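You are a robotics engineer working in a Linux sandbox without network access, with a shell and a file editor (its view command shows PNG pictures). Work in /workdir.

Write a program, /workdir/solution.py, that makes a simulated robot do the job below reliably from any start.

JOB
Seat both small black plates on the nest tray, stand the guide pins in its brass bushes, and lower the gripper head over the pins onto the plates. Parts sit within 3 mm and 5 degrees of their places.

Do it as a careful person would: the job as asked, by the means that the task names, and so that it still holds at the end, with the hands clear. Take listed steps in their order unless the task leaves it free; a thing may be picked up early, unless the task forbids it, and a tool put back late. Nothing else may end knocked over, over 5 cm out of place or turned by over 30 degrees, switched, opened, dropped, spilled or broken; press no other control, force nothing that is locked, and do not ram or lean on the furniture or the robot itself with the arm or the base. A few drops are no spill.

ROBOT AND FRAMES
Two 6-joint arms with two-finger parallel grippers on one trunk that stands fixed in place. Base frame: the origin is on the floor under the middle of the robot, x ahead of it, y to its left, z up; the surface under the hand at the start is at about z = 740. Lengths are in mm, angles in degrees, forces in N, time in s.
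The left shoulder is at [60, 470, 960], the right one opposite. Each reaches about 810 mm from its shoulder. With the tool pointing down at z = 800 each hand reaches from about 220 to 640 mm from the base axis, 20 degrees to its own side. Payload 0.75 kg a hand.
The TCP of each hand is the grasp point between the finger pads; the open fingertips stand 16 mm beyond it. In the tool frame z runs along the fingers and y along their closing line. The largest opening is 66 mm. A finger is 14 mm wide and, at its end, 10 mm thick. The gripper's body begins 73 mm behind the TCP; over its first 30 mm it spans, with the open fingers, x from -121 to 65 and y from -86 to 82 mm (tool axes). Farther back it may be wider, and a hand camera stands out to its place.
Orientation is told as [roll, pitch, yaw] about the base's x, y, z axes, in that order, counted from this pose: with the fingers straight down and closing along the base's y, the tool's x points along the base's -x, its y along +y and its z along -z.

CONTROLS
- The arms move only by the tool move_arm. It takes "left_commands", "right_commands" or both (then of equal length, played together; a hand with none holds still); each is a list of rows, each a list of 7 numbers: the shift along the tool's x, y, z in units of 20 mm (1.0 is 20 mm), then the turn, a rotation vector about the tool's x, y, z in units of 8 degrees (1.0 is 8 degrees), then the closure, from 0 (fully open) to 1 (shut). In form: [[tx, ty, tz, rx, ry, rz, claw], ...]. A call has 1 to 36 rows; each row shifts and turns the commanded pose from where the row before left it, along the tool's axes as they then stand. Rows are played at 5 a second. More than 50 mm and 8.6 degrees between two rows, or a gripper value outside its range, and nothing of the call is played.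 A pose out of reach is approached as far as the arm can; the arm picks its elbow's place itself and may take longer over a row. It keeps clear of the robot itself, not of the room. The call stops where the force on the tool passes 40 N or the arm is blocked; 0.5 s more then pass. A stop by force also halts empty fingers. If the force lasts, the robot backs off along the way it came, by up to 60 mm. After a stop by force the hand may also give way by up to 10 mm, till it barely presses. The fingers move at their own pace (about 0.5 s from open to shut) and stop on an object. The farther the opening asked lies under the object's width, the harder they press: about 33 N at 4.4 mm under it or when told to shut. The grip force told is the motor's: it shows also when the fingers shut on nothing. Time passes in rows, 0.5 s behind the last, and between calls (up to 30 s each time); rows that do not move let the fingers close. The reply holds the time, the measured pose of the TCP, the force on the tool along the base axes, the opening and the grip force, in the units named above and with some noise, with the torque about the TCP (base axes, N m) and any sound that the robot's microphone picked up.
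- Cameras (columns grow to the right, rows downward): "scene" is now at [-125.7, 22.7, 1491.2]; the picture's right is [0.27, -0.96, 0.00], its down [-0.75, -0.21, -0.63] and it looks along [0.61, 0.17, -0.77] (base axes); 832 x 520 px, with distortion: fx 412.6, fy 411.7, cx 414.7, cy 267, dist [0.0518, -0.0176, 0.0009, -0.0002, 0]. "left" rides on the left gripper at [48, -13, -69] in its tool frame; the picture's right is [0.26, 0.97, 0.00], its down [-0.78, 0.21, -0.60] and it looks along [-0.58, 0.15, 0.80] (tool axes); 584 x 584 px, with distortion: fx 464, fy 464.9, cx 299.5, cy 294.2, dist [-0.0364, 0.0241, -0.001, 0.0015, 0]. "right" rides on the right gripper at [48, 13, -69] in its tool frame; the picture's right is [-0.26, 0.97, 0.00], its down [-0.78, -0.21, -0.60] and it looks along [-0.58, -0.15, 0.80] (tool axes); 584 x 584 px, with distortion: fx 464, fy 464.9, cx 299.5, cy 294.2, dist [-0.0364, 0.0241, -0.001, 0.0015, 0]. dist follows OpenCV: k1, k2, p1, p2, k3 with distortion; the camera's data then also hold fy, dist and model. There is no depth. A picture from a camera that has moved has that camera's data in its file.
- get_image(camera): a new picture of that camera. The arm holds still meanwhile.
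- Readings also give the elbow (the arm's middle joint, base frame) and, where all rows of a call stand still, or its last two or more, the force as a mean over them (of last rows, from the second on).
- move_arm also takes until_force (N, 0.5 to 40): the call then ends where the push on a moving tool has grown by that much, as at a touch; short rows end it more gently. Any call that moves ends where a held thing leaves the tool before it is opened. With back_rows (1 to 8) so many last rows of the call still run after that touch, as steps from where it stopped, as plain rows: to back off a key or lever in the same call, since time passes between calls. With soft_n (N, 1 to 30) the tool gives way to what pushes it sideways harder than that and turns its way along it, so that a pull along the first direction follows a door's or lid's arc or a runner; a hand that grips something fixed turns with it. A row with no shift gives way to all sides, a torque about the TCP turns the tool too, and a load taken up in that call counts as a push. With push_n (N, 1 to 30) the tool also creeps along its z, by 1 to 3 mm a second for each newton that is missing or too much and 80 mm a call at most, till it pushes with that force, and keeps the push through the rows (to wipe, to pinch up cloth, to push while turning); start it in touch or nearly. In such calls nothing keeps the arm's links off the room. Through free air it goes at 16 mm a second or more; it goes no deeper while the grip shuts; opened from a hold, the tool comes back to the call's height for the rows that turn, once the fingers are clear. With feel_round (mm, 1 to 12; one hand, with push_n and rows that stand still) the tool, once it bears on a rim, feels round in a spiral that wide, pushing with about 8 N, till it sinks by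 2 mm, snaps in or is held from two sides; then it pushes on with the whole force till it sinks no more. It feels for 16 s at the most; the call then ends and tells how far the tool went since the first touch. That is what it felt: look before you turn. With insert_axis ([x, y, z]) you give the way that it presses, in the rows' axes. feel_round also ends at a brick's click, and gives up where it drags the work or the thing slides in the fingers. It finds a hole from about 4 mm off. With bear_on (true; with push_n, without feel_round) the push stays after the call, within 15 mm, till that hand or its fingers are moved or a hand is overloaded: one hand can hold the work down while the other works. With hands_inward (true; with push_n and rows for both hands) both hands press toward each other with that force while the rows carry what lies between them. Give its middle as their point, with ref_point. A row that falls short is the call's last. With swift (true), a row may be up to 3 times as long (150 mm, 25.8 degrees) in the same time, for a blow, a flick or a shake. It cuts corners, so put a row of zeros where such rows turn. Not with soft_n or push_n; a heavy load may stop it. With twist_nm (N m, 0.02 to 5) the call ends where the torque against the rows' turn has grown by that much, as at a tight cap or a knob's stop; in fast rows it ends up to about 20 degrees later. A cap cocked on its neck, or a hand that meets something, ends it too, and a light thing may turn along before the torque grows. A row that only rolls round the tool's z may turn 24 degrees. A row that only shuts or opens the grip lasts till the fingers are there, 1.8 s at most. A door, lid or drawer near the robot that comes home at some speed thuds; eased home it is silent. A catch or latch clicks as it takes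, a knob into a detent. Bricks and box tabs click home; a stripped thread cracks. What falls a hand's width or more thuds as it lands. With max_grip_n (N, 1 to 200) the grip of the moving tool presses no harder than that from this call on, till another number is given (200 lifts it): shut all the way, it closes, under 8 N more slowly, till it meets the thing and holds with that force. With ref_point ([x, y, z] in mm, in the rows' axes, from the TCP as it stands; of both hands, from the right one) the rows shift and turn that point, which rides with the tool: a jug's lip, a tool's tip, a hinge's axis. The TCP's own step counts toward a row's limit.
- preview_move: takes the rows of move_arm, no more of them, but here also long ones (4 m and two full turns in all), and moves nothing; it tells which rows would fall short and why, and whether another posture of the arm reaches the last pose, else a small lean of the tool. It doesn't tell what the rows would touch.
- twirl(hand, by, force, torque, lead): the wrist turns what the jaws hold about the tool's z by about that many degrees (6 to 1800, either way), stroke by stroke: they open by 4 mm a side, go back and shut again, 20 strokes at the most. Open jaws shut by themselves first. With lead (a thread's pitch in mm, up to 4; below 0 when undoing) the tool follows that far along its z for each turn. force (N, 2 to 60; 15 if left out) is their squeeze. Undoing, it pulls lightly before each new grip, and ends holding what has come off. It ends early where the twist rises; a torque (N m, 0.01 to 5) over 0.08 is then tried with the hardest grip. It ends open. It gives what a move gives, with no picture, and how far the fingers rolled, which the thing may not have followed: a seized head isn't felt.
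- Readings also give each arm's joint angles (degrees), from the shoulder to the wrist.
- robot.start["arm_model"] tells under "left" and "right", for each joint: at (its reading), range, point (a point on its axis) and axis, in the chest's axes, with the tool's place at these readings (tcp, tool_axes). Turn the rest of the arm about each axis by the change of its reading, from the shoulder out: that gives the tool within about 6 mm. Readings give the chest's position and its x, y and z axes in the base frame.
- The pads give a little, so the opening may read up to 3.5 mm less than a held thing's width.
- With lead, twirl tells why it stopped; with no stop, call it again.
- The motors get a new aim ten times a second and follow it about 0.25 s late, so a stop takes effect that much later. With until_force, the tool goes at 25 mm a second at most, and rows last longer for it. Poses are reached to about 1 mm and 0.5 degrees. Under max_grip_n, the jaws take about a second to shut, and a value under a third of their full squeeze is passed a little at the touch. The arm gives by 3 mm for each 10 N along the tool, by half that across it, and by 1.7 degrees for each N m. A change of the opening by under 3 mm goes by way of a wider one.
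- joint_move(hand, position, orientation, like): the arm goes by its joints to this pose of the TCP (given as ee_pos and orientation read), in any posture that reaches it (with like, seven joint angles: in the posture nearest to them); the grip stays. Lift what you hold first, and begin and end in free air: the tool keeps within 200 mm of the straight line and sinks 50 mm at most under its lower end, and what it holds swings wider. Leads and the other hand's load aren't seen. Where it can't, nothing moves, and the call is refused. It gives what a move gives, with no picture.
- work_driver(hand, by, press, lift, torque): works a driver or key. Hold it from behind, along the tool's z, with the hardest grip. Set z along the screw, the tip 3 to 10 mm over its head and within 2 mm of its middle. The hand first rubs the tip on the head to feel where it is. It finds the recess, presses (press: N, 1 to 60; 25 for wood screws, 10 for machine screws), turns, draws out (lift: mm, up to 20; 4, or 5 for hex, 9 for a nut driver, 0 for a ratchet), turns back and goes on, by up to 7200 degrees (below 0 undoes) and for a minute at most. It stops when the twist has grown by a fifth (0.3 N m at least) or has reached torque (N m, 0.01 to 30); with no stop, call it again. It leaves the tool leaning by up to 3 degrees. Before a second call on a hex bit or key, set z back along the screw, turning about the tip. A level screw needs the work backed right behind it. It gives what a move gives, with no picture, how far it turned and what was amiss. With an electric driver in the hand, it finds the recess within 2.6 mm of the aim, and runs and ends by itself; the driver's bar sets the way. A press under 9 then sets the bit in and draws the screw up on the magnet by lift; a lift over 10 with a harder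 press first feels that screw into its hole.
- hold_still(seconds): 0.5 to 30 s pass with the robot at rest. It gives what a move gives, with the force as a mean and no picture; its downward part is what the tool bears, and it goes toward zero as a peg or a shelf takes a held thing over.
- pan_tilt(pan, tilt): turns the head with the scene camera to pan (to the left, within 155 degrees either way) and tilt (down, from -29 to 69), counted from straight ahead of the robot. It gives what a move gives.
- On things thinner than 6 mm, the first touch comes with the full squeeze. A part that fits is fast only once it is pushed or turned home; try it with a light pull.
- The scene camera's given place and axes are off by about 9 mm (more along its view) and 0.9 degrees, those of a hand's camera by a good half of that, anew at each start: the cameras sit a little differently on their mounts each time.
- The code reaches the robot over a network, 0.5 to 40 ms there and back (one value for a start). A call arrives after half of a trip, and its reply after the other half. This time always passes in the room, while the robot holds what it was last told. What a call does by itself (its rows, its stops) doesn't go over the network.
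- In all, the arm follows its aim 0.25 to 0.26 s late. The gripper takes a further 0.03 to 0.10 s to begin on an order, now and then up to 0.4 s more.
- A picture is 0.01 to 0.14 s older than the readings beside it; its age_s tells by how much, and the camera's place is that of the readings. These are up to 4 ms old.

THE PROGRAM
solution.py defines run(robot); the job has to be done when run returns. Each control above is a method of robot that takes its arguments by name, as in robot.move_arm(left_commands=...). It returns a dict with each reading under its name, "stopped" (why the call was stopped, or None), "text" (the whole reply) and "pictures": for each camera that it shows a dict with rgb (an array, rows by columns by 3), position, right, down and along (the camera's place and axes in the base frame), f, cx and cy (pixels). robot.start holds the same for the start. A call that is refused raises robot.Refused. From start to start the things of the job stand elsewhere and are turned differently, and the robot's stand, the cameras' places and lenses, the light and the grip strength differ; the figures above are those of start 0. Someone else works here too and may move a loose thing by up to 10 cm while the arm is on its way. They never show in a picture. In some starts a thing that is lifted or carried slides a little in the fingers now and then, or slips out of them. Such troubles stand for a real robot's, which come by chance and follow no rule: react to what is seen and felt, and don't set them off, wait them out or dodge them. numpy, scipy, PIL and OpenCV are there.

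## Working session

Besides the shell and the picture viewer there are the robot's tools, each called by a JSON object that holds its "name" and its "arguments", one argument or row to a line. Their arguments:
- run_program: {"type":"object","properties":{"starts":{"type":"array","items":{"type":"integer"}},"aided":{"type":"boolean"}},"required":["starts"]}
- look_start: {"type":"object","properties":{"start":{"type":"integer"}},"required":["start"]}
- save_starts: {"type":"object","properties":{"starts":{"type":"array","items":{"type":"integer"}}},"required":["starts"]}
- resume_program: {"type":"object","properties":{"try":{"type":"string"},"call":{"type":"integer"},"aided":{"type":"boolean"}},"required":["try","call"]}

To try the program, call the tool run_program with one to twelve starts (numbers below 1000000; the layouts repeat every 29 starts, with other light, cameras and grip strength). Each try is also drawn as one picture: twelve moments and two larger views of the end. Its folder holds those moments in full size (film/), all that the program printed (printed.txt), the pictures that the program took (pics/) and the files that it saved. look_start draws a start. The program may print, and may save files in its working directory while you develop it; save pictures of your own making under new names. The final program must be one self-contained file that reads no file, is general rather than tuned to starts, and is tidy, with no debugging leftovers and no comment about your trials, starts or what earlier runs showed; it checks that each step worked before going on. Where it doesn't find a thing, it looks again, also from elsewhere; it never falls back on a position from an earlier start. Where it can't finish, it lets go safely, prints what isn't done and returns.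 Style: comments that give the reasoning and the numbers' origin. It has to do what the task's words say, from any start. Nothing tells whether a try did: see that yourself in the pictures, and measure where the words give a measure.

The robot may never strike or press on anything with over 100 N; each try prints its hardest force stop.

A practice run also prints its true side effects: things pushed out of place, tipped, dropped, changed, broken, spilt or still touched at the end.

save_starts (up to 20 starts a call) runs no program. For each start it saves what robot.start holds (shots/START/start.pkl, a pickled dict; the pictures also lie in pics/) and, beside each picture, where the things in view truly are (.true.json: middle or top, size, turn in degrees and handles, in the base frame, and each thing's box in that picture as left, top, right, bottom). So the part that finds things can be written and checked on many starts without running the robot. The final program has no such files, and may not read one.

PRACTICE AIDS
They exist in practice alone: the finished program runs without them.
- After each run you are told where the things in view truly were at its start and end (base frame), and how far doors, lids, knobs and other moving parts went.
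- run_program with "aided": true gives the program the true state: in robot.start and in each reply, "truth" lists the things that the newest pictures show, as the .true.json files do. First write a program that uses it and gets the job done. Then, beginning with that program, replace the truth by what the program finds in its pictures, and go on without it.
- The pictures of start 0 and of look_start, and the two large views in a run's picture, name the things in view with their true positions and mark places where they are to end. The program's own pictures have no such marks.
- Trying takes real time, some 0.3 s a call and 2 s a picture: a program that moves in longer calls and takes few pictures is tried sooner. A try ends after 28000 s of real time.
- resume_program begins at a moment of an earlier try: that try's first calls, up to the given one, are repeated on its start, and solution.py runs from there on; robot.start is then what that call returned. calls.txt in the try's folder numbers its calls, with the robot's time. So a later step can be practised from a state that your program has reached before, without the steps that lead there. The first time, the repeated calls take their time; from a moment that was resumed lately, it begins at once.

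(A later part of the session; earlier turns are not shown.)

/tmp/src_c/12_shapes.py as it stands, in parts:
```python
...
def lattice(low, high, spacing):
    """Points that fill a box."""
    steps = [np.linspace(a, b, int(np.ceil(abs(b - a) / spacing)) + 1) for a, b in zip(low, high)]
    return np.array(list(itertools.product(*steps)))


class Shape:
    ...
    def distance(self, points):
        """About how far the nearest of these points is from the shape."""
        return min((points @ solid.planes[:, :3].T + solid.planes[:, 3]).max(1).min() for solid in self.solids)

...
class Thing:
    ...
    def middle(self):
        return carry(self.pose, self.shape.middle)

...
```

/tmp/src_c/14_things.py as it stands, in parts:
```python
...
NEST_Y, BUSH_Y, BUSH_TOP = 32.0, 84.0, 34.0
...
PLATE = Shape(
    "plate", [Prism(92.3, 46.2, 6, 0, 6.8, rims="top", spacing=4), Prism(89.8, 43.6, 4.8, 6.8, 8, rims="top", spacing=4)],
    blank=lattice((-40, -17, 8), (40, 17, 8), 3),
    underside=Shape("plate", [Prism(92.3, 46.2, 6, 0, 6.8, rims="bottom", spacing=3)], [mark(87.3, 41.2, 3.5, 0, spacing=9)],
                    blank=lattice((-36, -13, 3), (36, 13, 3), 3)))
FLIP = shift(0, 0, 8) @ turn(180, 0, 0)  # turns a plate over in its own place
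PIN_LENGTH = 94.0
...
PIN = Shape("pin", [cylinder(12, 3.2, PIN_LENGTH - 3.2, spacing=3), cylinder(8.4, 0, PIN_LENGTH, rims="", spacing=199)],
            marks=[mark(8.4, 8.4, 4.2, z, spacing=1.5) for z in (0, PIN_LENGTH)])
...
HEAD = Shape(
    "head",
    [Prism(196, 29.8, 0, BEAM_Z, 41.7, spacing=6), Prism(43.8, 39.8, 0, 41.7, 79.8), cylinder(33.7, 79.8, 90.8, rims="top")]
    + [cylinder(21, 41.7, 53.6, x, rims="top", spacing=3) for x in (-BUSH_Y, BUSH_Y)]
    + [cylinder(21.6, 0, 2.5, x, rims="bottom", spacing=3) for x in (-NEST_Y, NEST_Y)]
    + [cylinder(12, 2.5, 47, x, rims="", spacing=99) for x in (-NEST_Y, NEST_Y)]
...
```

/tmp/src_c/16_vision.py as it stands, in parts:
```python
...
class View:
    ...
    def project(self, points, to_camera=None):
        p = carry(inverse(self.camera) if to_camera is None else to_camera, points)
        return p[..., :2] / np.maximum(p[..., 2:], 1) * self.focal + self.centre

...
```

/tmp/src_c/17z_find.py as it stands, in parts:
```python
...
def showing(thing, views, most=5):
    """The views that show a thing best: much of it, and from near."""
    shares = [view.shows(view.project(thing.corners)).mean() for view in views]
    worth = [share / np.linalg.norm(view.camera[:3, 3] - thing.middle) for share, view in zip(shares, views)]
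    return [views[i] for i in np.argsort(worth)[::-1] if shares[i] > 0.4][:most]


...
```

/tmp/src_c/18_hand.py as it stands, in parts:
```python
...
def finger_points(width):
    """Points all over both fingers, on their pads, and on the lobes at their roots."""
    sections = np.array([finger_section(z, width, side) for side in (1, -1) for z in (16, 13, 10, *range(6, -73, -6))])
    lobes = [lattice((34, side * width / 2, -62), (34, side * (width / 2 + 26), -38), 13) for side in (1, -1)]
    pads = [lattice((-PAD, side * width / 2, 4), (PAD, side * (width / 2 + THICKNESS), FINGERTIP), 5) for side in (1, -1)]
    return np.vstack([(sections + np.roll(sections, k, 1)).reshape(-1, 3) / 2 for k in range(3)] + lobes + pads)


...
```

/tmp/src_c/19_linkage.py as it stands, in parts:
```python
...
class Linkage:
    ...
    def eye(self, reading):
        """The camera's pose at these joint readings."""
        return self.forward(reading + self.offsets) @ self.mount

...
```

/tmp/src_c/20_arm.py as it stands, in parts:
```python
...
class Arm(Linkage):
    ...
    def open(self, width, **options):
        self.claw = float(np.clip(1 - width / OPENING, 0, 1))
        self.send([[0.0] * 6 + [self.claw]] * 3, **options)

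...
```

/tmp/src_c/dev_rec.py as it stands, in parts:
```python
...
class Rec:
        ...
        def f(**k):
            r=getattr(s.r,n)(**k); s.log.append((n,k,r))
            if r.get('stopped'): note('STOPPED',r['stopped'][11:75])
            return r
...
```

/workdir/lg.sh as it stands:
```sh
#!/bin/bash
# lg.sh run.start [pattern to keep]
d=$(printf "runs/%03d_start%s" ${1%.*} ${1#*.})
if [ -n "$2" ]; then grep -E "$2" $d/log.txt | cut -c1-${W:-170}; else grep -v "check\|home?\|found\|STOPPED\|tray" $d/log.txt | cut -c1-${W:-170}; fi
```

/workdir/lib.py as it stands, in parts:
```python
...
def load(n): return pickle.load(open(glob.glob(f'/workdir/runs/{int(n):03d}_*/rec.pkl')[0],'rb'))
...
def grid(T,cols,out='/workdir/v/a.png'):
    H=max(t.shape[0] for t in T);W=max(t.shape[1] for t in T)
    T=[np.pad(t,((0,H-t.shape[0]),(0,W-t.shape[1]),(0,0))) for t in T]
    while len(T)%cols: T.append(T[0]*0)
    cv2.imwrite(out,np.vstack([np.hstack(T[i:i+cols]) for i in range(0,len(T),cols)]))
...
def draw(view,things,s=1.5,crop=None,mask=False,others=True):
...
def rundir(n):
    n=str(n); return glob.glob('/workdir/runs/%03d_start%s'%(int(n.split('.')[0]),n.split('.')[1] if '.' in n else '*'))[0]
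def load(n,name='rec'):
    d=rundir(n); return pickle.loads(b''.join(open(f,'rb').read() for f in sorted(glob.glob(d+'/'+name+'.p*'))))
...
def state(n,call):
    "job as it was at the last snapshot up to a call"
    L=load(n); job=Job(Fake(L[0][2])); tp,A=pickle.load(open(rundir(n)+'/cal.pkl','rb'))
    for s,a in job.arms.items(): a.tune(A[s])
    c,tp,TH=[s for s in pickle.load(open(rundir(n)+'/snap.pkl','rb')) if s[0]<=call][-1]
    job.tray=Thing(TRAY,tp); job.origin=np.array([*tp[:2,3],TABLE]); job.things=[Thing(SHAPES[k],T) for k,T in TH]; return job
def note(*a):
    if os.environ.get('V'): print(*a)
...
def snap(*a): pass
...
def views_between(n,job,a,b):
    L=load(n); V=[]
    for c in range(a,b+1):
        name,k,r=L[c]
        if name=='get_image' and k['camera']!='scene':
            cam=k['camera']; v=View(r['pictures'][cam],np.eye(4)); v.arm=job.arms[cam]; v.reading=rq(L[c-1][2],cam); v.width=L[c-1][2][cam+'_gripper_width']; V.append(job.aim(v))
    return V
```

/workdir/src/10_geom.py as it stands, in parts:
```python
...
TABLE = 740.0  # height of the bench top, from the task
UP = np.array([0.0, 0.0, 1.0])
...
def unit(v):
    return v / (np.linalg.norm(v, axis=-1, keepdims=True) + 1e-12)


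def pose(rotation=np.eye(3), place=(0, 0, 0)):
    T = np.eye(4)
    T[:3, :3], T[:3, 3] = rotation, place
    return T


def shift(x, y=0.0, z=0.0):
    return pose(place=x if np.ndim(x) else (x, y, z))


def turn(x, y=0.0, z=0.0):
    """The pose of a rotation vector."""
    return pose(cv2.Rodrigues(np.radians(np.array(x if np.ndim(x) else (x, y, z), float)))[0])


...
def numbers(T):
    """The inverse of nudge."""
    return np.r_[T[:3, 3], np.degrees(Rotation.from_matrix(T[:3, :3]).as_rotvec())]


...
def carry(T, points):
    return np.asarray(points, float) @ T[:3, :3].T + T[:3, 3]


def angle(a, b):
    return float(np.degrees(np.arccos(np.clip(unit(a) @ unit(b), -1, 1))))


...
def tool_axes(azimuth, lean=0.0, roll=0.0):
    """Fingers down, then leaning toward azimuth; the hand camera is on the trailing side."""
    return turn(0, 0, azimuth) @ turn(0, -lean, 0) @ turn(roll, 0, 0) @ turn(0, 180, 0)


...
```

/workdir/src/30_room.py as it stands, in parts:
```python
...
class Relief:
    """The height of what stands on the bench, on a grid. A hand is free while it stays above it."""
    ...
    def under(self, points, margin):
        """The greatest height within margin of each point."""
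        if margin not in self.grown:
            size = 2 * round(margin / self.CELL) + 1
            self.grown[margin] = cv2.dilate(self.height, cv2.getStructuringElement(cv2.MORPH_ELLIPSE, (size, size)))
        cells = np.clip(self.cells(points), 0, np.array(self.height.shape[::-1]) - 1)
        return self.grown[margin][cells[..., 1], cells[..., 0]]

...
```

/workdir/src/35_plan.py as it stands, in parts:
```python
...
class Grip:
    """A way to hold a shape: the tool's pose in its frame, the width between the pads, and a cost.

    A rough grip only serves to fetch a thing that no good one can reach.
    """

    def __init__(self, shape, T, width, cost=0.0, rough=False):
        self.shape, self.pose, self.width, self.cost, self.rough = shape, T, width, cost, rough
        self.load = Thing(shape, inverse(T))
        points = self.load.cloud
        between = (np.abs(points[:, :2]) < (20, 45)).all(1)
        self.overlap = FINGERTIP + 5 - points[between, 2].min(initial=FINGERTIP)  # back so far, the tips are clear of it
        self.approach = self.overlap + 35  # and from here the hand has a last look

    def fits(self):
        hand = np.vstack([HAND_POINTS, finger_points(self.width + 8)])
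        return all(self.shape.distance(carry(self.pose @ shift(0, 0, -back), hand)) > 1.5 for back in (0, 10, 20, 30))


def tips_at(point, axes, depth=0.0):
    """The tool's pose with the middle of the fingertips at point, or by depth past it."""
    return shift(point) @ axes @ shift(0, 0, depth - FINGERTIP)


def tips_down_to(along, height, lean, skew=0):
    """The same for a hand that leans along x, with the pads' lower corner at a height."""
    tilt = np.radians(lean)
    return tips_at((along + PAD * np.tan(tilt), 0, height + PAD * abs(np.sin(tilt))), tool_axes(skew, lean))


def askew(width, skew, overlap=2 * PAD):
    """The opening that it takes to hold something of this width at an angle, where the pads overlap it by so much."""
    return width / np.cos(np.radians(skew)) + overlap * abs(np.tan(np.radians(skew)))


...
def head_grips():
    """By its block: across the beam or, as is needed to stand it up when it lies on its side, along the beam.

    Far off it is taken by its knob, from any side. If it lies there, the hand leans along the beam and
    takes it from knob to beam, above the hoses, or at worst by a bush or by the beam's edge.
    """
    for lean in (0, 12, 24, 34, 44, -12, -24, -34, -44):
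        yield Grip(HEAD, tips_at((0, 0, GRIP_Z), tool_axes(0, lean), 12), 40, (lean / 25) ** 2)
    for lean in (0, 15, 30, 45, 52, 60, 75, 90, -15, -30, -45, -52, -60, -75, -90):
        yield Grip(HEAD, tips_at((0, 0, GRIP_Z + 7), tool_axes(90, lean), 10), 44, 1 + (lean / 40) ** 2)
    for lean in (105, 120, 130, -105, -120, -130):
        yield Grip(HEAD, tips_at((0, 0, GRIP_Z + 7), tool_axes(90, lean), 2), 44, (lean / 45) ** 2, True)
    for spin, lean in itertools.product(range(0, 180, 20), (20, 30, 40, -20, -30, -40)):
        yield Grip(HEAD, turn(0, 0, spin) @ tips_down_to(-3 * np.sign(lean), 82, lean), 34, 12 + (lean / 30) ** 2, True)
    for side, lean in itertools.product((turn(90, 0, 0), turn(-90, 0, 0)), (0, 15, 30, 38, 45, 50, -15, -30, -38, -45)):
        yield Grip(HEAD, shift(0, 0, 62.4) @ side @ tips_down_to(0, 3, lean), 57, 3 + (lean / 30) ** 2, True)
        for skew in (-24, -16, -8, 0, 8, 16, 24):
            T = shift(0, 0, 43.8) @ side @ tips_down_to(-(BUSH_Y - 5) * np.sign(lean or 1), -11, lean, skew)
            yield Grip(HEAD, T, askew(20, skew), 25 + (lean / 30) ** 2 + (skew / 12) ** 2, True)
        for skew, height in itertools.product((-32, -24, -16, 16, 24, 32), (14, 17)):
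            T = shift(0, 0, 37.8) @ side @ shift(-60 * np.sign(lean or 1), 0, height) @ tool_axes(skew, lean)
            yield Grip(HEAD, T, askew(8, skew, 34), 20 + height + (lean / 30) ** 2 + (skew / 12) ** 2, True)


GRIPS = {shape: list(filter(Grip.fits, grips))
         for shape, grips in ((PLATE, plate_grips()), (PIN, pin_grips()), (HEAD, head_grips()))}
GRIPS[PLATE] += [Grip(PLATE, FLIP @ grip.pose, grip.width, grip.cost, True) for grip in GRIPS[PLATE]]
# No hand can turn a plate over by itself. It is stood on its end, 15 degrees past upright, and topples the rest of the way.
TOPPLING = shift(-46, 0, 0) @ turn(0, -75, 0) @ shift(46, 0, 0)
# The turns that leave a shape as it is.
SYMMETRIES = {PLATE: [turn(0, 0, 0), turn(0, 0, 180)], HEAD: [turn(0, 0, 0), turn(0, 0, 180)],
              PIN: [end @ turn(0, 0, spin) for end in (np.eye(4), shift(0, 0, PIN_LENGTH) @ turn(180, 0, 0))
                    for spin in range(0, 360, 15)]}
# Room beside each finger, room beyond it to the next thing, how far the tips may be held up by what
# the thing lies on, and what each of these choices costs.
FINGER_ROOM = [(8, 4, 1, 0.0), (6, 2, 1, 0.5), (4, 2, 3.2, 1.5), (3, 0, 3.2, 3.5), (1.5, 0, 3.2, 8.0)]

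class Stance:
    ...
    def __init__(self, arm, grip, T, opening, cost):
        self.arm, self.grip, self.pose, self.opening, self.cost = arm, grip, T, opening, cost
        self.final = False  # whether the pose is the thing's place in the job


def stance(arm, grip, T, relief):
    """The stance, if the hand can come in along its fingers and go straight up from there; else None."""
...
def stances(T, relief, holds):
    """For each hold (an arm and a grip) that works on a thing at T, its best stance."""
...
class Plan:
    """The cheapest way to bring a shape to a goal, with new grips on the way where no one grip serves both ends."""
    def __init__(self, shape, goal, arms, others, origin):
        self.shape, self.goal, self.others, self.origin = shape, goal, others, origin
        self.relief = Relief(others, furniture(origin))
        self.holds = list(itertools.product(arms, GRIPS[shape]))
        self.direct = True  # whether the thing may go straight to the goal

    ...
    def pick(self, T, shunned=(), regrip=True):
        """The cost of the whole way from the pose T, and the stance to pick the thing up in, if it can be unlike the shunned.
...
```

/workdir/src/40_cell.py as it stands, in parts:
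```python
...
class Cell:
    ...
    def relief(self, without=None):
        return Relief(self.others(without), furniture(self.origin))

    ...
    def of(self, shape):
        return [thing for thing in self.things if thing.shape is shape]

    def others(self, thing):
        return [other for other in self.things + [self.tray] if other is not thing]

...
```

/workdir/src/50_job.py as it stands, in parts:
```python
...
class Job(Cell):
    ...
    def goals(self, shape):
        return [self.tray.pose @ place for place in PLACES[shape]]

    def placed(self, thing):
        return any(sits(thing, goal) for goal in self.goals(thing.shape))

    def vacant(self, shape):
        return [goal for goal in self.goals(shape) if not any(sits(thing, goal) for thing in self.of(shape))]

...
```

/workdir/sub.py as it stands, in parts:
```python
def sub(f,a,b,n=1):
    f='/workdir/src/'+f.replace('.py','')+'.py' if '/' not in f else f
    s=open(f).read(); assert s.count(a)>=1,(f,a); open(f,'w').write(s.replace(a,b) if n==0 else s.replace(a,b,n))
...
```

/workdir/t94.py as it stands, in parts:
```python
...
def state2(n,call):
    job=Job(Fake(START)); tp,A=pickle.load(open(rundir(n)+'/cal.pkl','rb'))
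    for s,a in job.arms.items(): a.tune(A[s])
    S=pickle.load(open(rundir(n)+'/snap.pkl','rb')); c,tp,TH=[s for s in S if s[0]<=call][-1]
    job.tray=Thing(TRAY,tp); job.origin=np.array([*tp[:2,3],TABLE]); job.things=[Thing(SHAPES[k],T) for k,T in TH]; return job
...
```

{"name": "run_program", "arguments": {
  "starts": [8,13,16,20],
  "aided": true
}}

```text
start 8: the program ran to its end; ended at 837 s after 330 calls; force stops 0; side effects: none; picture: runs/043_start8/film.png
truly, at the start (base frame, mm): small black plate middle [500.0, -35.0, 755.0], turned -27.0 degrees; guide pin middle [312.0, 35.0, 792.0], turned -115.0 degrees; small black plate middle [499.0, 214.0, 744.0], turned 137.0 degrees; guide pin middle [357.0, 14.0, 792.0], turned -115.0 degrees; gripper head middle [686.0, 208.0, 785.0], turned -102.0 degrees; case middle [370.0, -155.0, 748.0], turned -87.0 degrees; pin block middle [334.0, 25.0, 752.0], turned -115.0 degrees; nest tray middle [365.0, 190.0, 757.0], turned -90.0 degrees; case middle [490.0, -155.0, 748.0], turned -92.0 degrees; ribbed rest middle [487.0, 42.0, 748.0], turned -95.0 degrees; brown mailer left inner wall middle [403.0, -289.0, 741.0], turned to -0.0 degrees (shut 90.0, open 0.0); blue plug middle [374.0, 401.0, 746.0], turned -90.0 degrees; yellow plug middle [306.0, 401.0, 746.0], turned -90.0 degrees; red plug middle [442.0, 401.0, 746.0], turned -90.0 degrees; brown mailer left wall top middle [403.0, -320.0, 741.0], turned to -0.0 degrees (shut 90.0, open 0.0); parking stand middle [605.0, 195.0, 761.0], turned -90.0 degrees
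truly, at the end (base frame, mm): small black plate middle [289.0, 214.0, 752.0], turned -1.0 degrees; guide pin middle [312.0, 35.0, 792.0], turned -115.0 degrees; small black plate middle [365.0, 158.0, 772.0], turned -90.0 degrees; guide pin middle [357.0, 14.0, 792.0], turned -115.0 degrees; gripper head middle [686.0, 208.0, 785.0], turned -102.0 degrees; yellow plug middle [340.0, 491.0, 746.0], turned -90.0 degrees; brown mailer right front ear middle [330.0, -565.0, 741.0], turned to -0.0 degrees (shut 90.0, open 0.0); brown mailer front wall middle [329.0, -465.0, 741.0], turned to 0.0 degrees (shut 90.0, open 0.0); blue plug middle [408.0, 491.0, 746.0], turned -90.0 degrees; brown mailer right outer wall middle [403.0, -578.0, 741.0], turned to -0.0 degrees (shut 90.0, open 0.0); brown mailer middle [403.0, -465.0, 741.0], turned -90.0 degrees; yellow plug middle [306.0, 401.0, 746.0], turned -90.0 degrees; blue plug middle [374.0, 401.0, 746.0], turned -90.0 degrees; brown mailer right wall top middle [403.0, -610.0, 741.0], turned to -0.0 degrees (shut 90.0, open 0.0); red plug middle [476.0, 491.0, 746.0], turned -90.0 degrees; brown mailer right inner wall middle [403.0, -641.0, 741.0], turned to -0.0 degrees (shut 90.0, open 0.0)
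truly, parts that move: brown mailer left inner wall turns from 90 (shut) to 0 (open) degrees: -0 at the start, -0 to -0 on the way, -0 at the end; brown mailer left wall top turns from 90 (shut) to 0 (open) degrees: -0 at the start, -0 to -0 on the way, -0 at the end; brown mailer right front ear turns from 90 (shut) to 0 (open) degrees: -0 at the start, -0 to -0 on the way, -0 at the end; brown mailer front wall turns from 90 (shut) to 0 (open) degrees: 0 at the start, 0 to 0 on the way, 0 at the end; brown mailer right outer wall turns from 90 (shut) to 0 (open) degrees: -0 at the start, -0 to -0 on the way, -0 at the end; brown mailer right wall top turns from 90 (shut) to 0 (open) degrees: -0 at the start, -0 to -0 on the way, -0 at the end; brown mailer right inner wall turns from 90 (shut) to 0 (open) degrees: -0 at the start, -0 to -0 on the way, -0 at the end; brown mailer left front ear turns from 90 (shut) to 0 (open) degrees: -0 at the start, -0 to -0 on the way, -0 at the end
Trouble: the left arm was stopped on its way: dropped.
Trouble: the plate doesn't go in.
Trouble: the plate slipped out of the fingers.
Trouble: no hand can bring the plate to its place.
Trouble: no hand can bring the plate to its place.
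Stopped because no hand can bring the plate to its place. Not in place: plate, pin, head.
calls 331 pics 66 cpu 269

start 13: the program ran to its end; ended at 1233 s after 462 calls; force stops 0; side effects: none; picture: runs/043_start13/film.png
truly, at the start (base frame, mm): small black plate middle [444.0, 85.0, 752.0], turned 83.0 degrees; guide pin middle [279.0, -41.0, 792.0], turned -81.0 degrees; small black plate middle [525.0, -57.0, 752.0], turned 156.0 degrees; guide pin middle [328.0, -33.0, 792.0], turned -81.0 degrees; gripper head middle [638.0, 135.0, 789.0], turned -29.0 degrees; pin block middle [304.0, -37.0, 752.0], turned -81.0 degrees; case middle [320.0, -205.0, 748.0], turned -87.0 degrees; nest tray middle [315.0, 140.0, 757.0], turned -90.0 degrees; case middle [440.0, -205.0, 748.0], turned -92.0 degrees; ribbed rest middle [456.0, -11.0, 748.0], turned -82.0 degrees; brown mailer left inner wall middle [353.0, -339.0, 741.0], turned to -0.0 degrees (shut 90.0, open 0.0); blue plug middle [324.0, 351.0, 746.0], turned -90.0 degrees; yellow plug middle [256.0, 351.0, 746.0], turned -90.0 degrees; red plug middle [392.0, 351.0, 746.0], turned -90.0 degrees; brown mailer left wall top middle [353.0, -370.0, 741.0], turned to -0.0 degrees (shut 90.0, open 0.0); parking stand middle [564.0, 117.0, 761.0], turned -107.0 degrees
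truly, at the end (base frame, mm): small black plate middle [315.0, 108.0, 772.0], turned 90.0 degrees; guide pin middle [315.0, 224.0, 801.0], turned -90.0 degrees; small black plate middle [315.0, 172.0, 772.0], turned 90.0 degrees; guide pin middle [315.0, 56.0, 801.0], turned -15.0 degrees; gripper head middle [315.0, 141.0, 821.0], turned -90.0 degrees; brown mailer middle [353.0, -515.0, 741.0], turned -90.0 degrees; brown mailer front wall middle [279.0, -515.0, 741.0], turned to 0.0 degrees (shut 90.0, open 0.0); blue plug middle [358.0, 441.0, 746.0], turned -90.0 degrees; yellow plug middle [290.0, 441.0, 746.0], turned -90.0 degrees; brown mailer back wall middle [428.0, -515.0, 741.0], turned to -0.0 degrees (shut 90.0, open 0.0); brown mailer right front ear middle [280.0, -615.0, 741.0], turned to -0.0 degrees (shut 90.0, open 0.0); brown mailer right outer wall middle [353.0, -628.0, 741.0], turned to -0.0 degrees (shut 90.0, open 0.0); red plug middle [426.0, 441.0, 746.0], turned -90.0 degrees; brown mailer left front ear middle [280.0, -415.0, 741.0], turned to -0.0 degrees (shut 90.0, open 0.0); brown mailer left outer wall middle [353.0, -402.0, 741.0], turned to -0.0 degrees (shut 90.0, open 0.0); brown mailer right back ear middle [426.0, -615.0, 741.0], turned to 0.0 degrees (shut 90.0, open 0.0)
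truly, parts that move: brown mailer left inner wall turns from 90 (shut) to 0 (open) degrees: -0 at the start, -0 to -0 on the way, -0 at the end; brown mailer left wall top turns from 90 (shut) to 0 (open) degrees: -0 at the start, -0 to -0 on the way, -0 at the end; brown mailer front wall turns from 90 (shut) to 0 (open) degrees: 0 at the start, 0 to 0 on the way, 0 at the end; brown mailer back wall turns from 90 (shut) to 0 (open) degrees: -0 at the start, -0 to -0 on the way, -0 at the end; brown mailer right front ear turns from 90 (shut) to 0 (open) degrees: -0 at the start, -0 to -0 on the way, -0 at the end; brown mailer right outer wall turns from 90 (shut) to 0 (open) degrees: -0 at the start, -0 to -0 on the way, -0 at the end; brown mailer left front ear turns from 90 (shut) to 0 (open) degrees: -0 at the start, -0 to -0 on the way, -0 at the end; brown mailer left outer wall turns from 90 (shut) to 0 (open) degrees: -0 at the start, -0 to -0 on the way, -0 at the end
Trouble: the right arm was stopped on its way: dropped.
Trouble: the pin isn't where it was put.
Trouble: the head caught on something.
The plates are seated, the pins stand in the bushes, and the head rests on the plates.
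calls 463 pics 85 cpu 352

start 16: the program ran to its end; ended at 557 s after 197 calls; force stops 0; side effects: none; picture: runs/043_start16/film.png
truly, at the start (base frame, mm): small black plate middle [587.0, -108.0, 744.0], turned 9.0 degrees; guide pin middle [318.0, -58.0, 792.0], turned -104.0 degrees; small black plate middle [334.0, -225.0, 752.0], turned -151.0 degrees; guide pin middle [367.0, -70.0, 792.0], turned -104.0 degrees; gripper head middle [532.0, 171.0, 789.0], turned -31.0 degrees; pin block middle [342.0, -64.0, 752.0], turned -104.0 degrees; case middle [307.0, -300.0, 748.0], turned -90.0 degrees; nest tray middle [365.0, 90.0, 757.0], turned -90.0 degrees; case middle [490.0, -255.0, 748.0], turned -92.0 degrees; ribbed rest middle [505.0, -35.0, 748.0], turned -90.0 degrees; brown mailer left inner wall middle [403.0, -389.0, 741.0], turned to -0.0 degrees (shut 90.0, open 0.0); yellow plug middle [306.0, 301.0, 746.0], turned -90.0 degrees; blue plug middle [374.0, 301.0, 746.0], turned -90.0 degrees; brown mailer left wall top middle [403.0, -420.0, 741.0], turned to -0.0 degrees (shut 90.0, open 0.0); red plug middle [442.0, 301.0, 746.0], turned -90.0 degrees; parking stand middle [572.0, 130.0, 761.0], turned -87.0 degrees
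truly, at the end (base frame, mm): small black plate middle [441.0, 29.0, 752.0], turned 180.0 degrees; guide pin middle [318.0, -58.0, 792.0], turned -104.0 degrees; small black plate middle [365.0, 58.0, 772.0], turned 90.0 degrees; guide pin middle [367.0, -70.0, 792.0], turned -104.0 degrees; gripper head middle [532.0, 171.0, 789.0], turned -31.0 degrees; brown mailer front wall middle [329.0, -565.0, 741.0], turned to 0.0 degrees (shut 90.0, open 0.0); brown mailer left front ear middle [330.0, -465.0, 741.0], turned to -0.0 degrees (shut 90.0, open 0.0); brown mailer middle [403.0, -565.0, 741.0], turned -90.0 degrees; brown mailer left outer wall middle [403.0, -452.0, 741.0], turned to -0.0 degrees (shut 90.0, open 0.0); brown mailer left wall top middle [403.0, -420.0, 741.0], turned to -0.0 degrees (shut 90.0, open 0.0); yellow plug middle [340.0, 391.0, 746.0], turned -90.0 degrees; brown mailer right front ear middle [330.0, -665.0, 741.0], turned to -0.0 degrees (shut 90.0, open 0.0); blue plug middle [408.0, 391.0, 746.0], turned -90.0 degrees; brown mailer left inner wall middle [403.0, -389.0, 741.0], turned to -0.0 degrees (shut 90.0, open 0.0); brown mailer back wall middle [478.0, -565.0, 741.0], turned to -0.0 degrees (shut 90.0, open 0.0); brown mailer left back ear middle [476.0, -465.0, 741.0], turned to 0.0 degrees (shut 90.0, open 0.0)
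truly, parts that move: brown mailer left inner wall turns from 90 (shut) to 0 (open) degrees: -0 at the start, -0 to -0 on the way, -0 at the end; brown mailer left wall top turns from 90 (shut) to 0 (open) degrees: -0 at the start, -0 to -0 on the way, -0 at the end; brown mailer front wall turns from 90 (shut) to 0 (open) degrees: 0 at the start, 0 to 0 on the way, 0 at the end; brown mailer left front ear turns from 90 (shut) to 0 (open) degrees: -0 at the start, -0 to -0 on the way, -0 at the end; brown mailer left outer wall turns from 90 (shut) to 0 (open) degrees: -0 at the start, -0 to -0 on the way, -0 at the end; brown mailer right front ear turns from 90 (shut) to 0 (open) degrees: -0 at the start, -0 to -0 on the way, -0 at the end; brown mailer back wall turns from 90 (shut) to 0 (open) degrees: -0 at the start, -0 to -0 on the way, -0 at the end; brown mailer left back ear turns from 90 (shut) to 0 (open) degrees: 0 at the start, 0 to 0 on the way, 0 at the end
Trouble: the right arm was stopped on its way: dropped.
Trouble: no hand can bring the plate to its place.
Trouble: no hand can bring the plate to its place.
Stopped because no hand can bring the plate to its place. Not in place: plate, pin, head.
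calls 198 pics 48 cpu 258

start 20: the program ran to its end; ended at 1301 s after 549 calls; force stops 0; side effects: none; picture: runs/043_start20/film.png
truly, at the start (base frame, mm): small black plate middle [508.0, -136.0, 753.0], turned 146.0 degrees; guide pin middle [301.0, -68.0, 792.0], turned -114.0 degrees; small black plate middle [444.0, 149.0, 752.0], turned 112.0 degrees; guide pin middle [347.0, -89.0, 792.0], turned -114.0 degrees; gripper head middle [624.0, 74.0, 789.0], turned 26.0 degrees; nest tray middle [315.0, 140.0, 757.0], turned -90.0 degrees; pin block middle [324.0, -79.0, 752.0], turned -114.0 degrees; case middle [320.0, -205.0, 748.0], turned -87.0 degrees; ribbed rest middle [438.0, 45.0, 748.0], turned -96.0 degrees; case middle [499.0, -221.0, 748.0], turned -80.0 degrees; blue plug middle [324.0, 351.0, 746.0], turned -90.0 degrees; red plug middle [392.0, 351.0, 746.0], turned -90.0 degrees; yellow plug middle [256.0, 351.0, 746.0], turned -90.0 degrees; parking stand middle [569.0, 105.0, 761.0], turned -104.0 degrees; brown mailer left inner wall middle [353.0, -339.0, 741.0], turned to -0.0 degrees (shut 90.0, open 0.0); brown mailer left wall top middle [353.0, -370.0, 741.0], turned to -0.0 degrees (shut 90.0, open 0.0)
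truly, at the end (base frame, mm): small black plate middle [315.0, 108.0, 772.0], turned -90.0 degrees; guide pin middle [315.0, 224.0, 801.0], turned 31.0 degrees; small black plate middle [315.0, 172.0, 772.0], turned -90.0 degrees; guide pin middle [315.0, 56.0, 801.0], turned 105.0 degrees; gripper head middle [695.0, 90.0, 760.0], turned 31.0 degrees; brown mailer middle [353.0, -515.0, 741.0], turned -90.0 degrees; brown mailer front wall middle [279.0, -515.0, 741.0], turned to 0.0 degrees (shut 90.0, open 0.0); blue plug middle [358.0, 441.0, 746.0], turned -90.0 degrees; yellow plug middle [290.0, 441.0, 746.0], turned -90.0 degrees; brown mailer right front ear middle [280.0, -615.0, 741.0], turned to -0.0 degrees (shut 90.0, open 0.0); brown mailer back wall middle [428.0, -515.0, 741.0], turned to -0.0 degrees (shut 90.0, open 0.0); brown mailer right outer wall middle [353.0, -628.0, 741.0], turned to -0.0 degrees (shut 90.0, open 0.0); brown mailer left front ear middle [280.0, -415.0, 741.0], turned to -0.0 degrees (shut 90.0, open 0.0); red plug middle [426.0, 441.0, 746.0], turned -90.0 degrees; brown mailer left outer wall middle [353.0, -402.0, 741.0], turned to -0.0 degrees (shut 90.0, open 0.0); brown mailer right back ear middle [426.0, -615.0, 741.0], turned to 0.0 degrees (shut 90.0, open 0.0)
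truly, parts that move: brown mailer left inner wall turns from 90 (shut) to 0 (open) degrees: -0 at the start, -0 to -0 on the way, -0 at the end; brown mailer left wall top turns from 90 (shut) to 0 (open) degrees: -0 at the start, -0 to -0 on the way, -0 at the end; brown mailer front wall turns from 90 (shut) to 0 (open) degrees: 0 at the start, 0 to 0 on the way, 0 at the end; brown mailer back wall turns from 90 (shut) to 0 (open) degrees: -0 at the start, -0 to -0 on the way, -0 at the end; brown mailer right front ear turns from 90 (shut) to 0 (open) degrees: -0 at the start, -0 to -0 on the way, -0 at the end; brown mailer right outer wall turns from 90 (shut) to 0 (open) degrees: -0 at the start, -0 to -0 on the way, -0 at the end; brown mailer left front ear turns from 90 (shut) to 0 (open) degrees: -0 at the start, -0 to -0 on the way, -0 at the end; brown mailer left outer wall turns from 90 (shut) to 0 (open) degrees: -0 at the start, -0 to -0 on the way, -0 at the end
Trouble: the right arm was stopped on its way: dropped.
Trouble: the plate doesn't go in.
Trouble: the head caught on something.
Trouble: no hand can bring the head to its place.
Trouble: no hand can bring the head to its place.
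Stopped because no hand can bring the head to its place. Not in place: head.
calls 550 pics 96 cpu 420
```

```bash
cd /workdir && for r in 43.8 43.16 43.20 43.13; do echo == $r; W=140 ./lg.sh $r "PLAN|HAUL|hauled|MISHAP|DROP|EXP|TRAY|CLEAR|found (plate|head)" | sed 's/  */ /g; s/\.0,/,/g' | cut -c1-125 | awk -F'[][]' '$2>100'| tail -19; done; cat > t96.py <<'E'
from lib import *
def lastviews(n,shape,k=2,c=9999,half=130):
    L=load(n); job=state(n,c); c=min(c,len(L)-1); V=views_between(n,job,max(c-25,1),c)
    t=[t for t in job.of(shape) if not job.placed(t)][-1]; I=[]
    print(n,t.middle,numbers(t.pose)[3:],[ (x['centre'],x['yaw'],x['tilt']) for x in [r for m,_,r in L[:c] if m=='get_image'][-1]['truth'] if shape.name in x['name']])
    for v in showing(t,V,k):
        uv=v.project(t.middle[None])[0].astype(int); a=np.clip(uv-half,0,584-2*half); s=220/half
        I.append(cv2.resize(draw(v,[t],s)[int(a[1]*s):int(a[1]*s)+440,int(a[0]*s):int(a[0]*s)+440],(440,440)))
    return I
if __name__=='__main__':
    grid(lastviews('43.8',PLATE)+lastviews('43.16',PLATE)+lastviews('43.20',HEAD,half=220),3)
E
python t96.py
```

```text
== 43.8
[107] found plate 0.96 [418.3 67.5 752.1] [ 16.1 -3.5 -164.8] ([418, 63, 753.0], -76, 10)
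[107] PLAN plate 0 2.40 ('left', 46, 4, 62)
[119] EXP tray belief moved
[183] MISHAP the plate doesn't go in
[210] TRAY MOVED 20.77 -15.17 -4.00
[210] found plate 0.90 [331.9 226.1 773.8] [ 0.6 -1. -150.1] ([333, 222, 775.0], -60, 0)
[210] PLAN plate 0 1.42 ('left', 46, 1, 62)
[228] MISHAP the plate slipped out of the fingers
[241] found plate 0.95 [287.8 218. 750.8] [ 15.4 -15. -89.2] ([289, 214, 752.0], -1, 19)
[241] PLAN plate 0 inf None
[241] PLAN plate 1 0.78 ('left', 46, 0, 62)
[275] PLAN plate 0 inf None
[285] found plate 0.92 [287.8 217.6 750.9] [ 16. -15.4 -89.3] ([289, 214, 752.0], -1, 19)
[285] MISHAP no hand can bring the plate to its place
[297] PLAN plate 0 inf None
[306] found plate 0.95 [287.7 217.6 750.5] [ 15.7 -15.4 -89.2] ([289, 214, 752.0], -1, 19)
[306] MISHAP no hand can bring the plate to its place
[319] PLAN plate 0 inf None
[328] found plate 0.95 [288. 217.7 750.6] [ 16. -15.4 -89.2] ([289, 214, 752.0], -1, 19)
== 43.16
[106] TRAY MOVED 21.08 -16.02 -4.04
[106] found plate 0.78 [443.9 24.8 752.9] [-115.2 -115.1 22.9] ([441, 29, 752.0], 180, 160)
[106] PLAN plate 0 inf None
[106] PLAN plate 1 4.45 ('right', 46, 33, 54)
[138] PLAN plate 0 inf None
[149] found plate 0.82 [443.7 28.3 746.8] [-114.9 -114.8 22.4] ([441, 29, 752.0], 180, 160)
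[149] MISHAP no hand can bring the plate to its place
[163] PLAN plate 0 inf None
[172] found plate 0.85 [444. 28.5 746.9] [-114.8 -114.7 22.4] ([441, 29, 752.0], 180, 160)
[172] MISHAP no hand can bring the plate to its place
[186] PLAN plate 0 inf None
[195] found plate 0.85 [443.8 28. 746.7] [-115.1 -114.9 22.4] ([441, 29, 752.0], 180, 160)
== 43.20
[337] TRAY MOVED 21.29 -15.31 -3.98
[337] found plate 0.91 [280.3 140.5 772.9] [ 3.3 1.3 179.8] ([283, 139, 775.0], 89, 0)
[337] PLAN plate 0 1.65 ('left', 46, 10, 62)
[369] PLAN plate 0 2.02 ('left', 46, 12, 62)
[397] PLAN pin 1 0.23 ('right', 12, 12, 28)
[429] PLAN pin 0 0.23 ('left', 12, 12, 28)
[459] PLAN head 0 6.88 ('left', 44, 46, 60)
[479] HAUL -9.00 [ 49.7 89. -47.1] 100.00 [-128.4 99.3 0. ] 1.021
[480] DROP head [660.9 156.6 830.8]
[482] MISHAP the head caught on something
[495] found head 0.87 [693.8 95.8 758.7] [87.3 25.1 25. ] ([695, 90, 760.0], 31, 90)
[495] PLAN head 0 inf None
[504] found head 0.86 [694. 95.7 758.5] [87.3 25.1 25. ] ([695, 90, 760.0], 31, 90)
[504] MISHAP no hand can bring the head to its place
[517] PLAN head 0 inf None
[526] found head 0.87 [693.8 95.7 759. ] [87.3 25.1 24.9] ([695, 90, 760.0], 31, 90)
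[526] MISHAP no hand can bring the head to its place
[538] PLAN head 0 inf None
[547] found head 0.86 [693.6 96. 758.3] [87.4 25.1 25. ] ([695, 90, 760.0], 31, 90)
== 43.13
[107] found plate 0.84 [437.3 19.8 759.2] [ 0.8 0.5 40.3] ([441, 18, 760.0], 130, 0)
[107] PLAN plate 1 3.90 ('left', 46, 25, 54)
[148] PLAN plate 0 3.41 ('left', 46, 1, 62)
[179] PLAN pin 0 0.01 ('left', 12, 0, 28)
[194] EXP tray belief moved
[250] MISHAP the pin isn't where it was put
[262] TRAY MOVED 21.20 -15.25 -3.98
[300] PLAN pin 0 0.00 ('left', 12, 0, 28)
[341] PLAN pin 0 0.00 ('left', 12, 0, 28)
[370] PLAN head 0 12.43 ('left', 40, 29, 56)
[390] HAUL -6.00 [ 29.8 65. -45.3] 0.00 [-96. 40. 0.] 1.020
[391] DROP head [658.8 193.5 823.2]
[393] MISHAP the head caught on something
[406] found head 0.87 [644.4 196.2 783.8] [ -0.3 0.2 -29.2] ([648, 194, 785.0], -29, 0)
[406] PLAN head 0 4.16 ('left', 40, 24, 56)
[423] HAUL 0.00 [-0.2 -0. 1.4] 0.00 [-88. 64. 0.] 1.018
[427] hauled [ 0.1 -3.2 -0. -0.2 -0.3 0.1] [ 7.3 -3.7 -1.6]
43.8 [287.74 217.59 751.74] [ 15.71 -15.44 -89.19] [([289.0, 214.0, 752.0], -1.0, 19), ([365.0, 158.0, 772.0], -90.0, 0)]
43.16 [443.96  28.54 752.34] [-114.77 -114.74   22.38] [([441.0, 29.0, 752.0], 180.0, 160), ([365.0, 58.0, 772.0], 90.0, 0)]
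43.20 [693.84  95.66 759.97] [87.29 25.11 24.9 ] [([695.0, 90.0, 760.0], 31.0, 90)]
```

View /workdir/v/a.png

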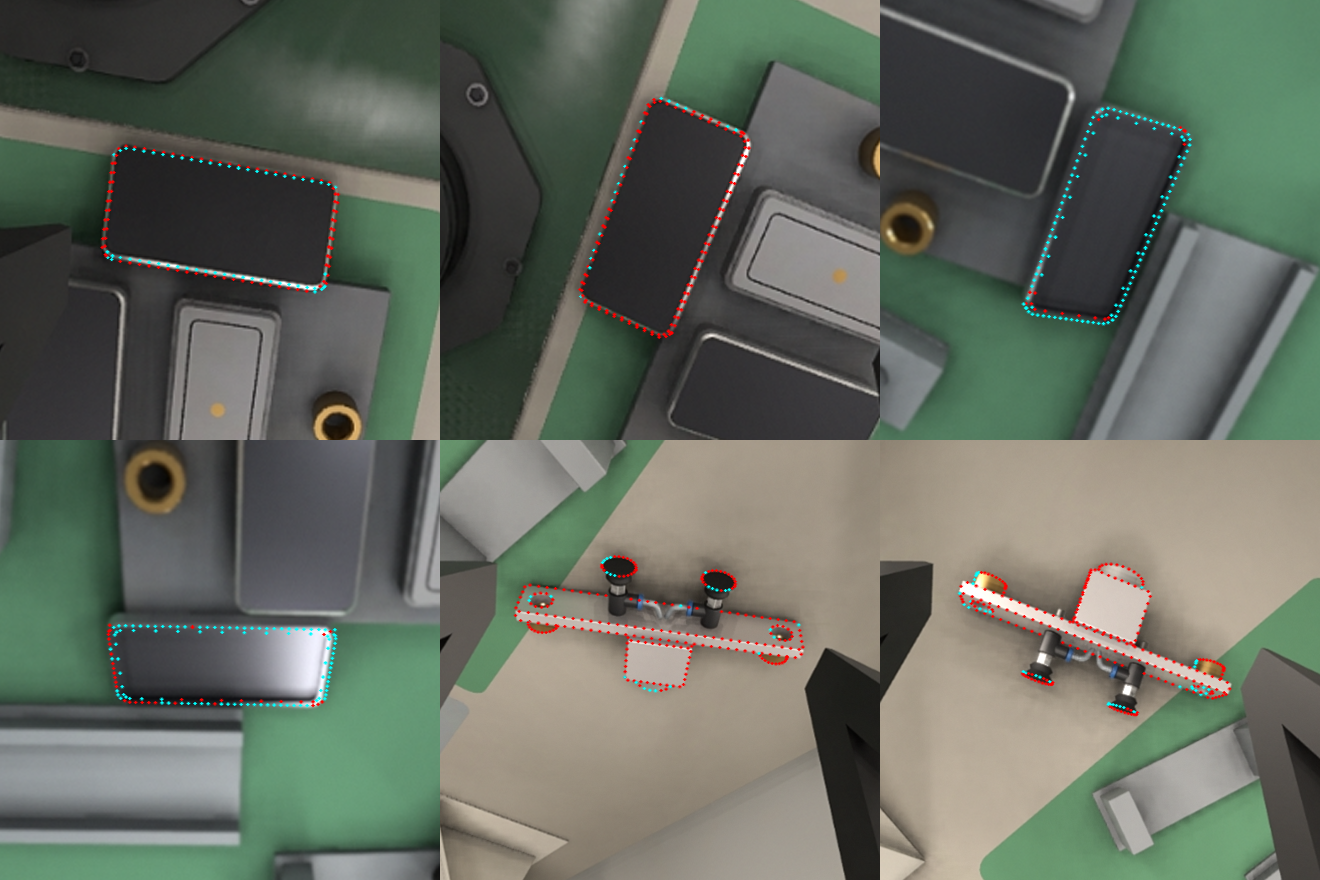

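```bash
cd /workdir && nproc && cat > t97.py <<'E'
"random resting poses of a dropped plate, and whether a grip takes them"
from t94 import *
from scipy.optimize import minimize
import multiprocessing as mp
UNDER=np.vstack([lattice((-46,-23,0),(46,23,0),3)]); UNDER=UNDER[(np.abs(UNDER[:,0])<42)|(np.abs(UNDER[:,1])<20)]
def settle(R,x,y,yaw):
    def T(a): 
        M=shift(x,y,0)@turn(0,0,yaw)@turn(a[0],a[1],0)@shift(0,0,-4); P=carry(M,UNDER); return shift(0,0,(R.under(P,0)-P[:,2]).max())@M
    a=np.zeros(2); f=lambda a: carry(T(a),(0,0,4))[2]; best=f(a)
    for step in (2,2,1,.5):
        for _ in range(40):
            C=[a+step*np.array([np.cos(t),np.sin(t)]) for t in np.arange(0,6.28,.3927)]; v=[f(c) for c in C]; i=np.argmin(v)
            if v[i]>best-0.02: break
            a,best=C[i],v[i]
    return T(a)
def case(i):
    rng=np.random.default_rng(i); n=RUNS[i%len(RUNS)]; job=state2(n,150 if i%2 else 400)
    job=state2(n,pickle.load(open(rundir(n)+'/snap.pkl','rb'))[0][0])
    P=job.of(PLATE); thing=P[rng.integers(2)]; goals=job.goals(PLATE); g=rng.integers(2)
    if rng.random()<.5: [p for p in P if p is not thing][0].pose=goals[1-g]
    u=rng.uniform(0.1,1); c=thing.middle*(1-u)+goals[g][:3,3]*u+rng.normal(size=3)*18
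    R=Relief(job.others(thing)); thing.pose=settle(R,c[0],c[1],rng.uniform(0,180))
    if rng.random()<.15: thing.pose=thing.pose@FLIP
    return job,thing,goals[g]
def trial(i):
    job,thing,goal=case(i); tilt=angle(thing.pose[:3,2]*np.sign(thing.pose[2,2]),UP)
    if tilt>50 or thing.middle[2]>790: return i,None
    plan=Plan(PLATE,goal,job.arms.values(),job.others(thing),job.origin); t=time.time()
    S=stances(thing.pose,plan.relief,plan.holds).values()
    return i,(round(tilt),round(thing.middle[2]-TABLE),min([s.cost+s.grip.cost for s in S],default=np.inf),time.time()-t)
RUNS=['43.8','43.13','43.16','43.20','42.57','42.39','42.9','42.12','35.23','35.24']
if __name__=='__main__':
    with mp.Pool(4) as p: res=[r for r in p.map(trial,range(160)) if r[1]]
    c=np.array([r[1][2] for r in res]); print(len(c),'none',np.isinf(c).mean(),'>8',(c>8).mean(),'>15',(c>15).mean(),'time',np.mean([r[1][3] for r in res]))
    print([(i,r[0],r[1]) for i,r in res if np.isinf(r[2])]); pickle.dump([i for i,r in res if np.isinf(r[2])],open('/tmp/none.pkl','wb'))
E
OMP_NUM_THREADS=1 python t97.py
```

```text
2
151 none 0.006622516556291391 >8 0.026490066225165563 >15 0.013245033112582781 time 3.8250291568554
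[(118, 47, 20)]
```

```bash
cd /workdir && sed -n '/^def tool_axes/,/^$/p;/^def heading/,/^$/p' src/10_geom.py && cat > /tmp/e.py <<'E'
from sub import *
sub('35_plan','''    A rough grip only serves to fetch a thing that no good one can reach.
    """

    def __init__(self, shape, T, width, cost=0.0, rough=False):
        self.shape, self.pose, self.width, self.cost, self.rough = shape, T, width, cost, rough
''','''    A rough grip only serves to fetch a thing that no good one can reach. With a push, it only stands beside the thing.
    """

    def __init__(self, shape, T, width, cost=0.0, rough=False, push=None):
        self.shape, self.pose, self.width, self.cost, self.rough, self.push = shape, T, width, cost, rough, push
''')
sub('35_plan','''    takes it from knob to beam, above the hoses, or at worst by a bush or by the beam's edge.''','''    takes it from knob to beam, above the hoses, or at worst by a bush, a cup or the beam's edge.''')
sub('35_plan','''askew(8, skew, 34), 20 + height + (lean / 30) ** 2 + (skew / 12) ** 2, True)
''','''askew(8, skew, 34), 20 + height + (lean / 30) ** 2 + (skew / 12) ** 2, True)
    for x, lean, skew in itertools.product((-NEST_Y, NEST_Y), (120, 135, 145, -120, -135, -145), (-15, 0, 15)):
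        T = tips_at((x, 0, 5), turn(0, 0, 0) @ turn(0, 0, 90) @ turn(0, 0, 0) @ tool_axes(0, lean) @ turn(skew, 0, 0), 6)
        yield Grip(HEAD, T, 24, 32 + (lean / 60) ** 2 + (skew / 12) ** 2, True)


def pushes(shape, lying):
    """The fingertips 3 mm off each side of a shape. lying is a level frame under its middle."""
    for bearing, aside, spin, lean, height in itertools.product(range(0, 360, 45), (0, -12, 12), range(0, 360, 45), (0, 20, 36), (2, -3)):
        frame = lying @ turn(0, 0, bearing)
        T = frame @ shift(0, aside, 0) @ turn(0, 0, spin) @ tips_down_to(0, height, lean)
        while shape.distance(carry(T, finger_points(6))) < 3:
            T = shift(2 * frame[:3, 0]) @ T
        yield Grip(shape, T, 0, (lean / 25) ** 2 + abs(aside) / 8 + bearing % 90 / 20, True, -frame[:3, 0])
''')
sub('35_plan','''# No hand can turn a plate over''','''LYING = {PLATE: [np.eye(4), FLIP], PIN: [shift(0, 0, PIN_LENGTH / 2) @ turn(0, 90, 0) @ shift(0, 0, -6)], HEAD: []}
# No hand can turn a plate over''')
sub('35_plan','''        self.final = False  # whether the pose is the thing's place in the job
''','''        self.final = False  # whether the pose is the thing's place in the job
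        self.shove = None  # if the thing is only to be pushed: by how much
''')
open('src/35_plan.py','a').write('''
    def shove(self, T):
        """For a thing that no grip can take: the stance to push it from to where one can, or else None."""
        points, options = carry(T, self.shape.cloud), {}
        borne = np.maximum(points[:, 2], self.relief.under(points, 4)) + 1.5  # it may slide along what it touches
        edge = min(points[:, 0].min() - 3, self.origin[0] - 85)
        grips = [grip for lying in LYING[self.shape] for grip in pushes(self.shape, lying)]
        for arm, grip, same in itertools.product(self.arms, grips, SYMMETRIES[self.shape] if self.shape is PIN else [np.eye(4)]):
            begin = stance(arm, grip, T @ same, self.relief)
            way = unit((T @ same)[:3, :3] @ grip.push * (1, 1, 0))
            for length in range(10, 71, 10) if begin else ():
                moved = points + length * way
                if ((self.relief.under(moved, 1) > borne).any() or moved[:, 0].min() < edge
                        or not stance(arm, grip, shift(length * way) @ begin.pose, self.relief)):
                    break
                if length in (20, 40, 70):
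                    options.setdefault(tuple(np.round(length * way / 8)), []).append((begin, length * way))
        least, best = np.inf, None
        for same_end in options.values():
            begin, way = min(same_end, key=lambda option: option[0].cost + option[0].grip.cost)
            picks = stances(shift(way) @ T, self.relief, self.holds).values()
            cost = begin.cost + begin.grip.cost + min([pick.cost + pick.grip.cost for pick in picks] + [50]) - np.linalg.norm(way) / 30
            note('   shove', way, begin.cost, begin.grip.cost, cost)  # DEV
            if cost < least:
                least, best, begin.shove = cost, begin, way
        return best
''')
sub('35_plan','''        self.shape, self.goal, self.others, self.origin = shape, goal, others, origin''','''        self.shape, self.goal, self.arms, self.others, self.origin = shape, goal, arms, others, origin''')
E
PYTHONPATH=.:$PYTHONPATH python /tmp/e.py; cat > t98.py <<'E'
from t97 import *
import lib
lib.note=lambda *a: print(*[('%.1f'%x if isinstance(x,float) else x) for x in a])
def show(job,thing,st):
    R=job.relief(); im=cv2.applyColorMap(np.clip((R.height-TABLE)*6,0,255).astype('u1'),cv2.COLORMAP_VIRIDIS); im=cv2.resize(im,None,fx=4,fy=4,interpolation=cv2.INTER_NEAREST)
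    if st:
        for M,col in ((np.eye(4),(255,255,255)),(shift(st.shove),(0,0,255))):
            cv2.polylines(im,[cv2.convexHull(np.round(2*(carry(M,thing.corners)[:,:2]-R.LOW)).astype('i4'))],True,col,1)
            P=carry(M@st.pose@st.grip.pose,finger_points(st.opening))
            for p in P[P[:,2]<P[:,2].min()+12]: cv2.circle(im,tuple(np.round(2*(p[:2]-R.LOW)).astype(int).tolist()),1,col,-1)
    c=(2*(thing.middle[:2]-R.LOW)).astype(int); return im[c[1]-220:c[1]+220,c[0]-220:c[0]+220][::-1].copy()
I=[]
for n in ('43.8','43.16',118):
    if n==118: job,thing,goal=case(n)
    else: job=state2(n,999); thing=[t for t in job.of(PLATE) if not job.placed(t)][0]; goal=job.vacant(PLATE)[0]
    plan=Plan(PLATE,goal,job.arms.values(),job.others(thing),job.origin); t=time.time(); st=plan.shove(thing.pose)
    print(n,'t %.0f'%(time.time()-t),st and (st.arm.side,st.shove,st.opening,angle((st.pose@st.grip.pose)[:3,2],-UP))); I.append(show(job,thing,st))
grid(I,3)
job=state2('43.20',999); thing=job.of(HEAD)[0]; plan=Plan(HEAD,job.goals(HEAD)[0],job.arms.values(),job.others(thing),job.origin)
print(len(GRIPS[HEAD]),sum(g.width==24 for g in GRIPS[HEAD]),[(s.arm.side,s.grip.width,round(s.cost,1),round(angle((s.pose@s.grip.pose)[:3,2],-UP))) for s in stances(thing.pose,plan.relief,plan.holds).values()])
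E
python t98.py
```

```text
def heading(v):
    return float(np.degrees(np.arctan2(v[1], v[0])))

def tool_axes(azimuth, lean=0.0, roll=0.0):
    """Fingers down, then leaning toward azimuth; the hand camera is on the trailing side."""
    return turn(0, 0, azimuth) @ turn(0, -lean, 0) @ turn(roll, 0, 0) @ turn(0, 180, 0)

   shove [ 0.05 20.    0.  ] 0.0 0.6 50.0
   shove [ 0.1 40.   0. ] 0.0 0.6 49.3
   shove [ 0.17 70.    0.  ] 0.0 0.6 21.1
   shove [ -0.05 -20.    -0.  ] 0.3 0.6 50.2
   shove [ -0.1 -40.   -0. ] 0.3 0.6 49.6
   shove [ -0.17 -70.    -0.  ] 0.3 0.6 48.6
43.8 t 32 ('left', array([ 0.17, 70.  ,  0.  ]), 16, 0.250766286026655)
   shove [ -0.04 -20.    -0.  ] 0.0 0.6 50.0
   shove [ -0.07 -40.    -0.  ] 0.0 0.6 49.3
   shove [ -0.12 -70.    -0.  ] 0.0 0.6 48.3
   shove [ 0.04 20.    0.  ] 0.0 0.6 26.0
   shove [ 0.07 40.    0.  ] 0.0 0.6 49.3
   shove [ 0.12 70.    0.  ] 0.2 2.1 49.9
43.16 t 30 ('right', array([ 0.04, 20.  ,  0.  ]), 16, 16.489881417691194)
   shove [ 10.32 -17.13   0.  ] 0.7 3.6 53.6
   shove [ 20.64 -34.26   0.  ] 0.8 3.6 53.0
   shove [ 36.12 -59.96   0.  ] 0.8 3.6 52.0
   shove [ -1.14 -19.97  -0.  ] 0.0 4.3 53.7
   shove [ -2.28 -39.94  -0.  ] 0.0 4.3 53.0
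   shove [ -3.98 -69.89  -0.  ] 0.0 4.3 52.0
118 t 33 ('left', array([ -3.98, -69.89,  -0.  ]), 16, 10.914230941572237)
355 36 [('left', 24, np.float64(10.1), 30), ('left', 24, np.float64(7.6), 33), ('left', 24, np.float64(6.8), 45)]
```

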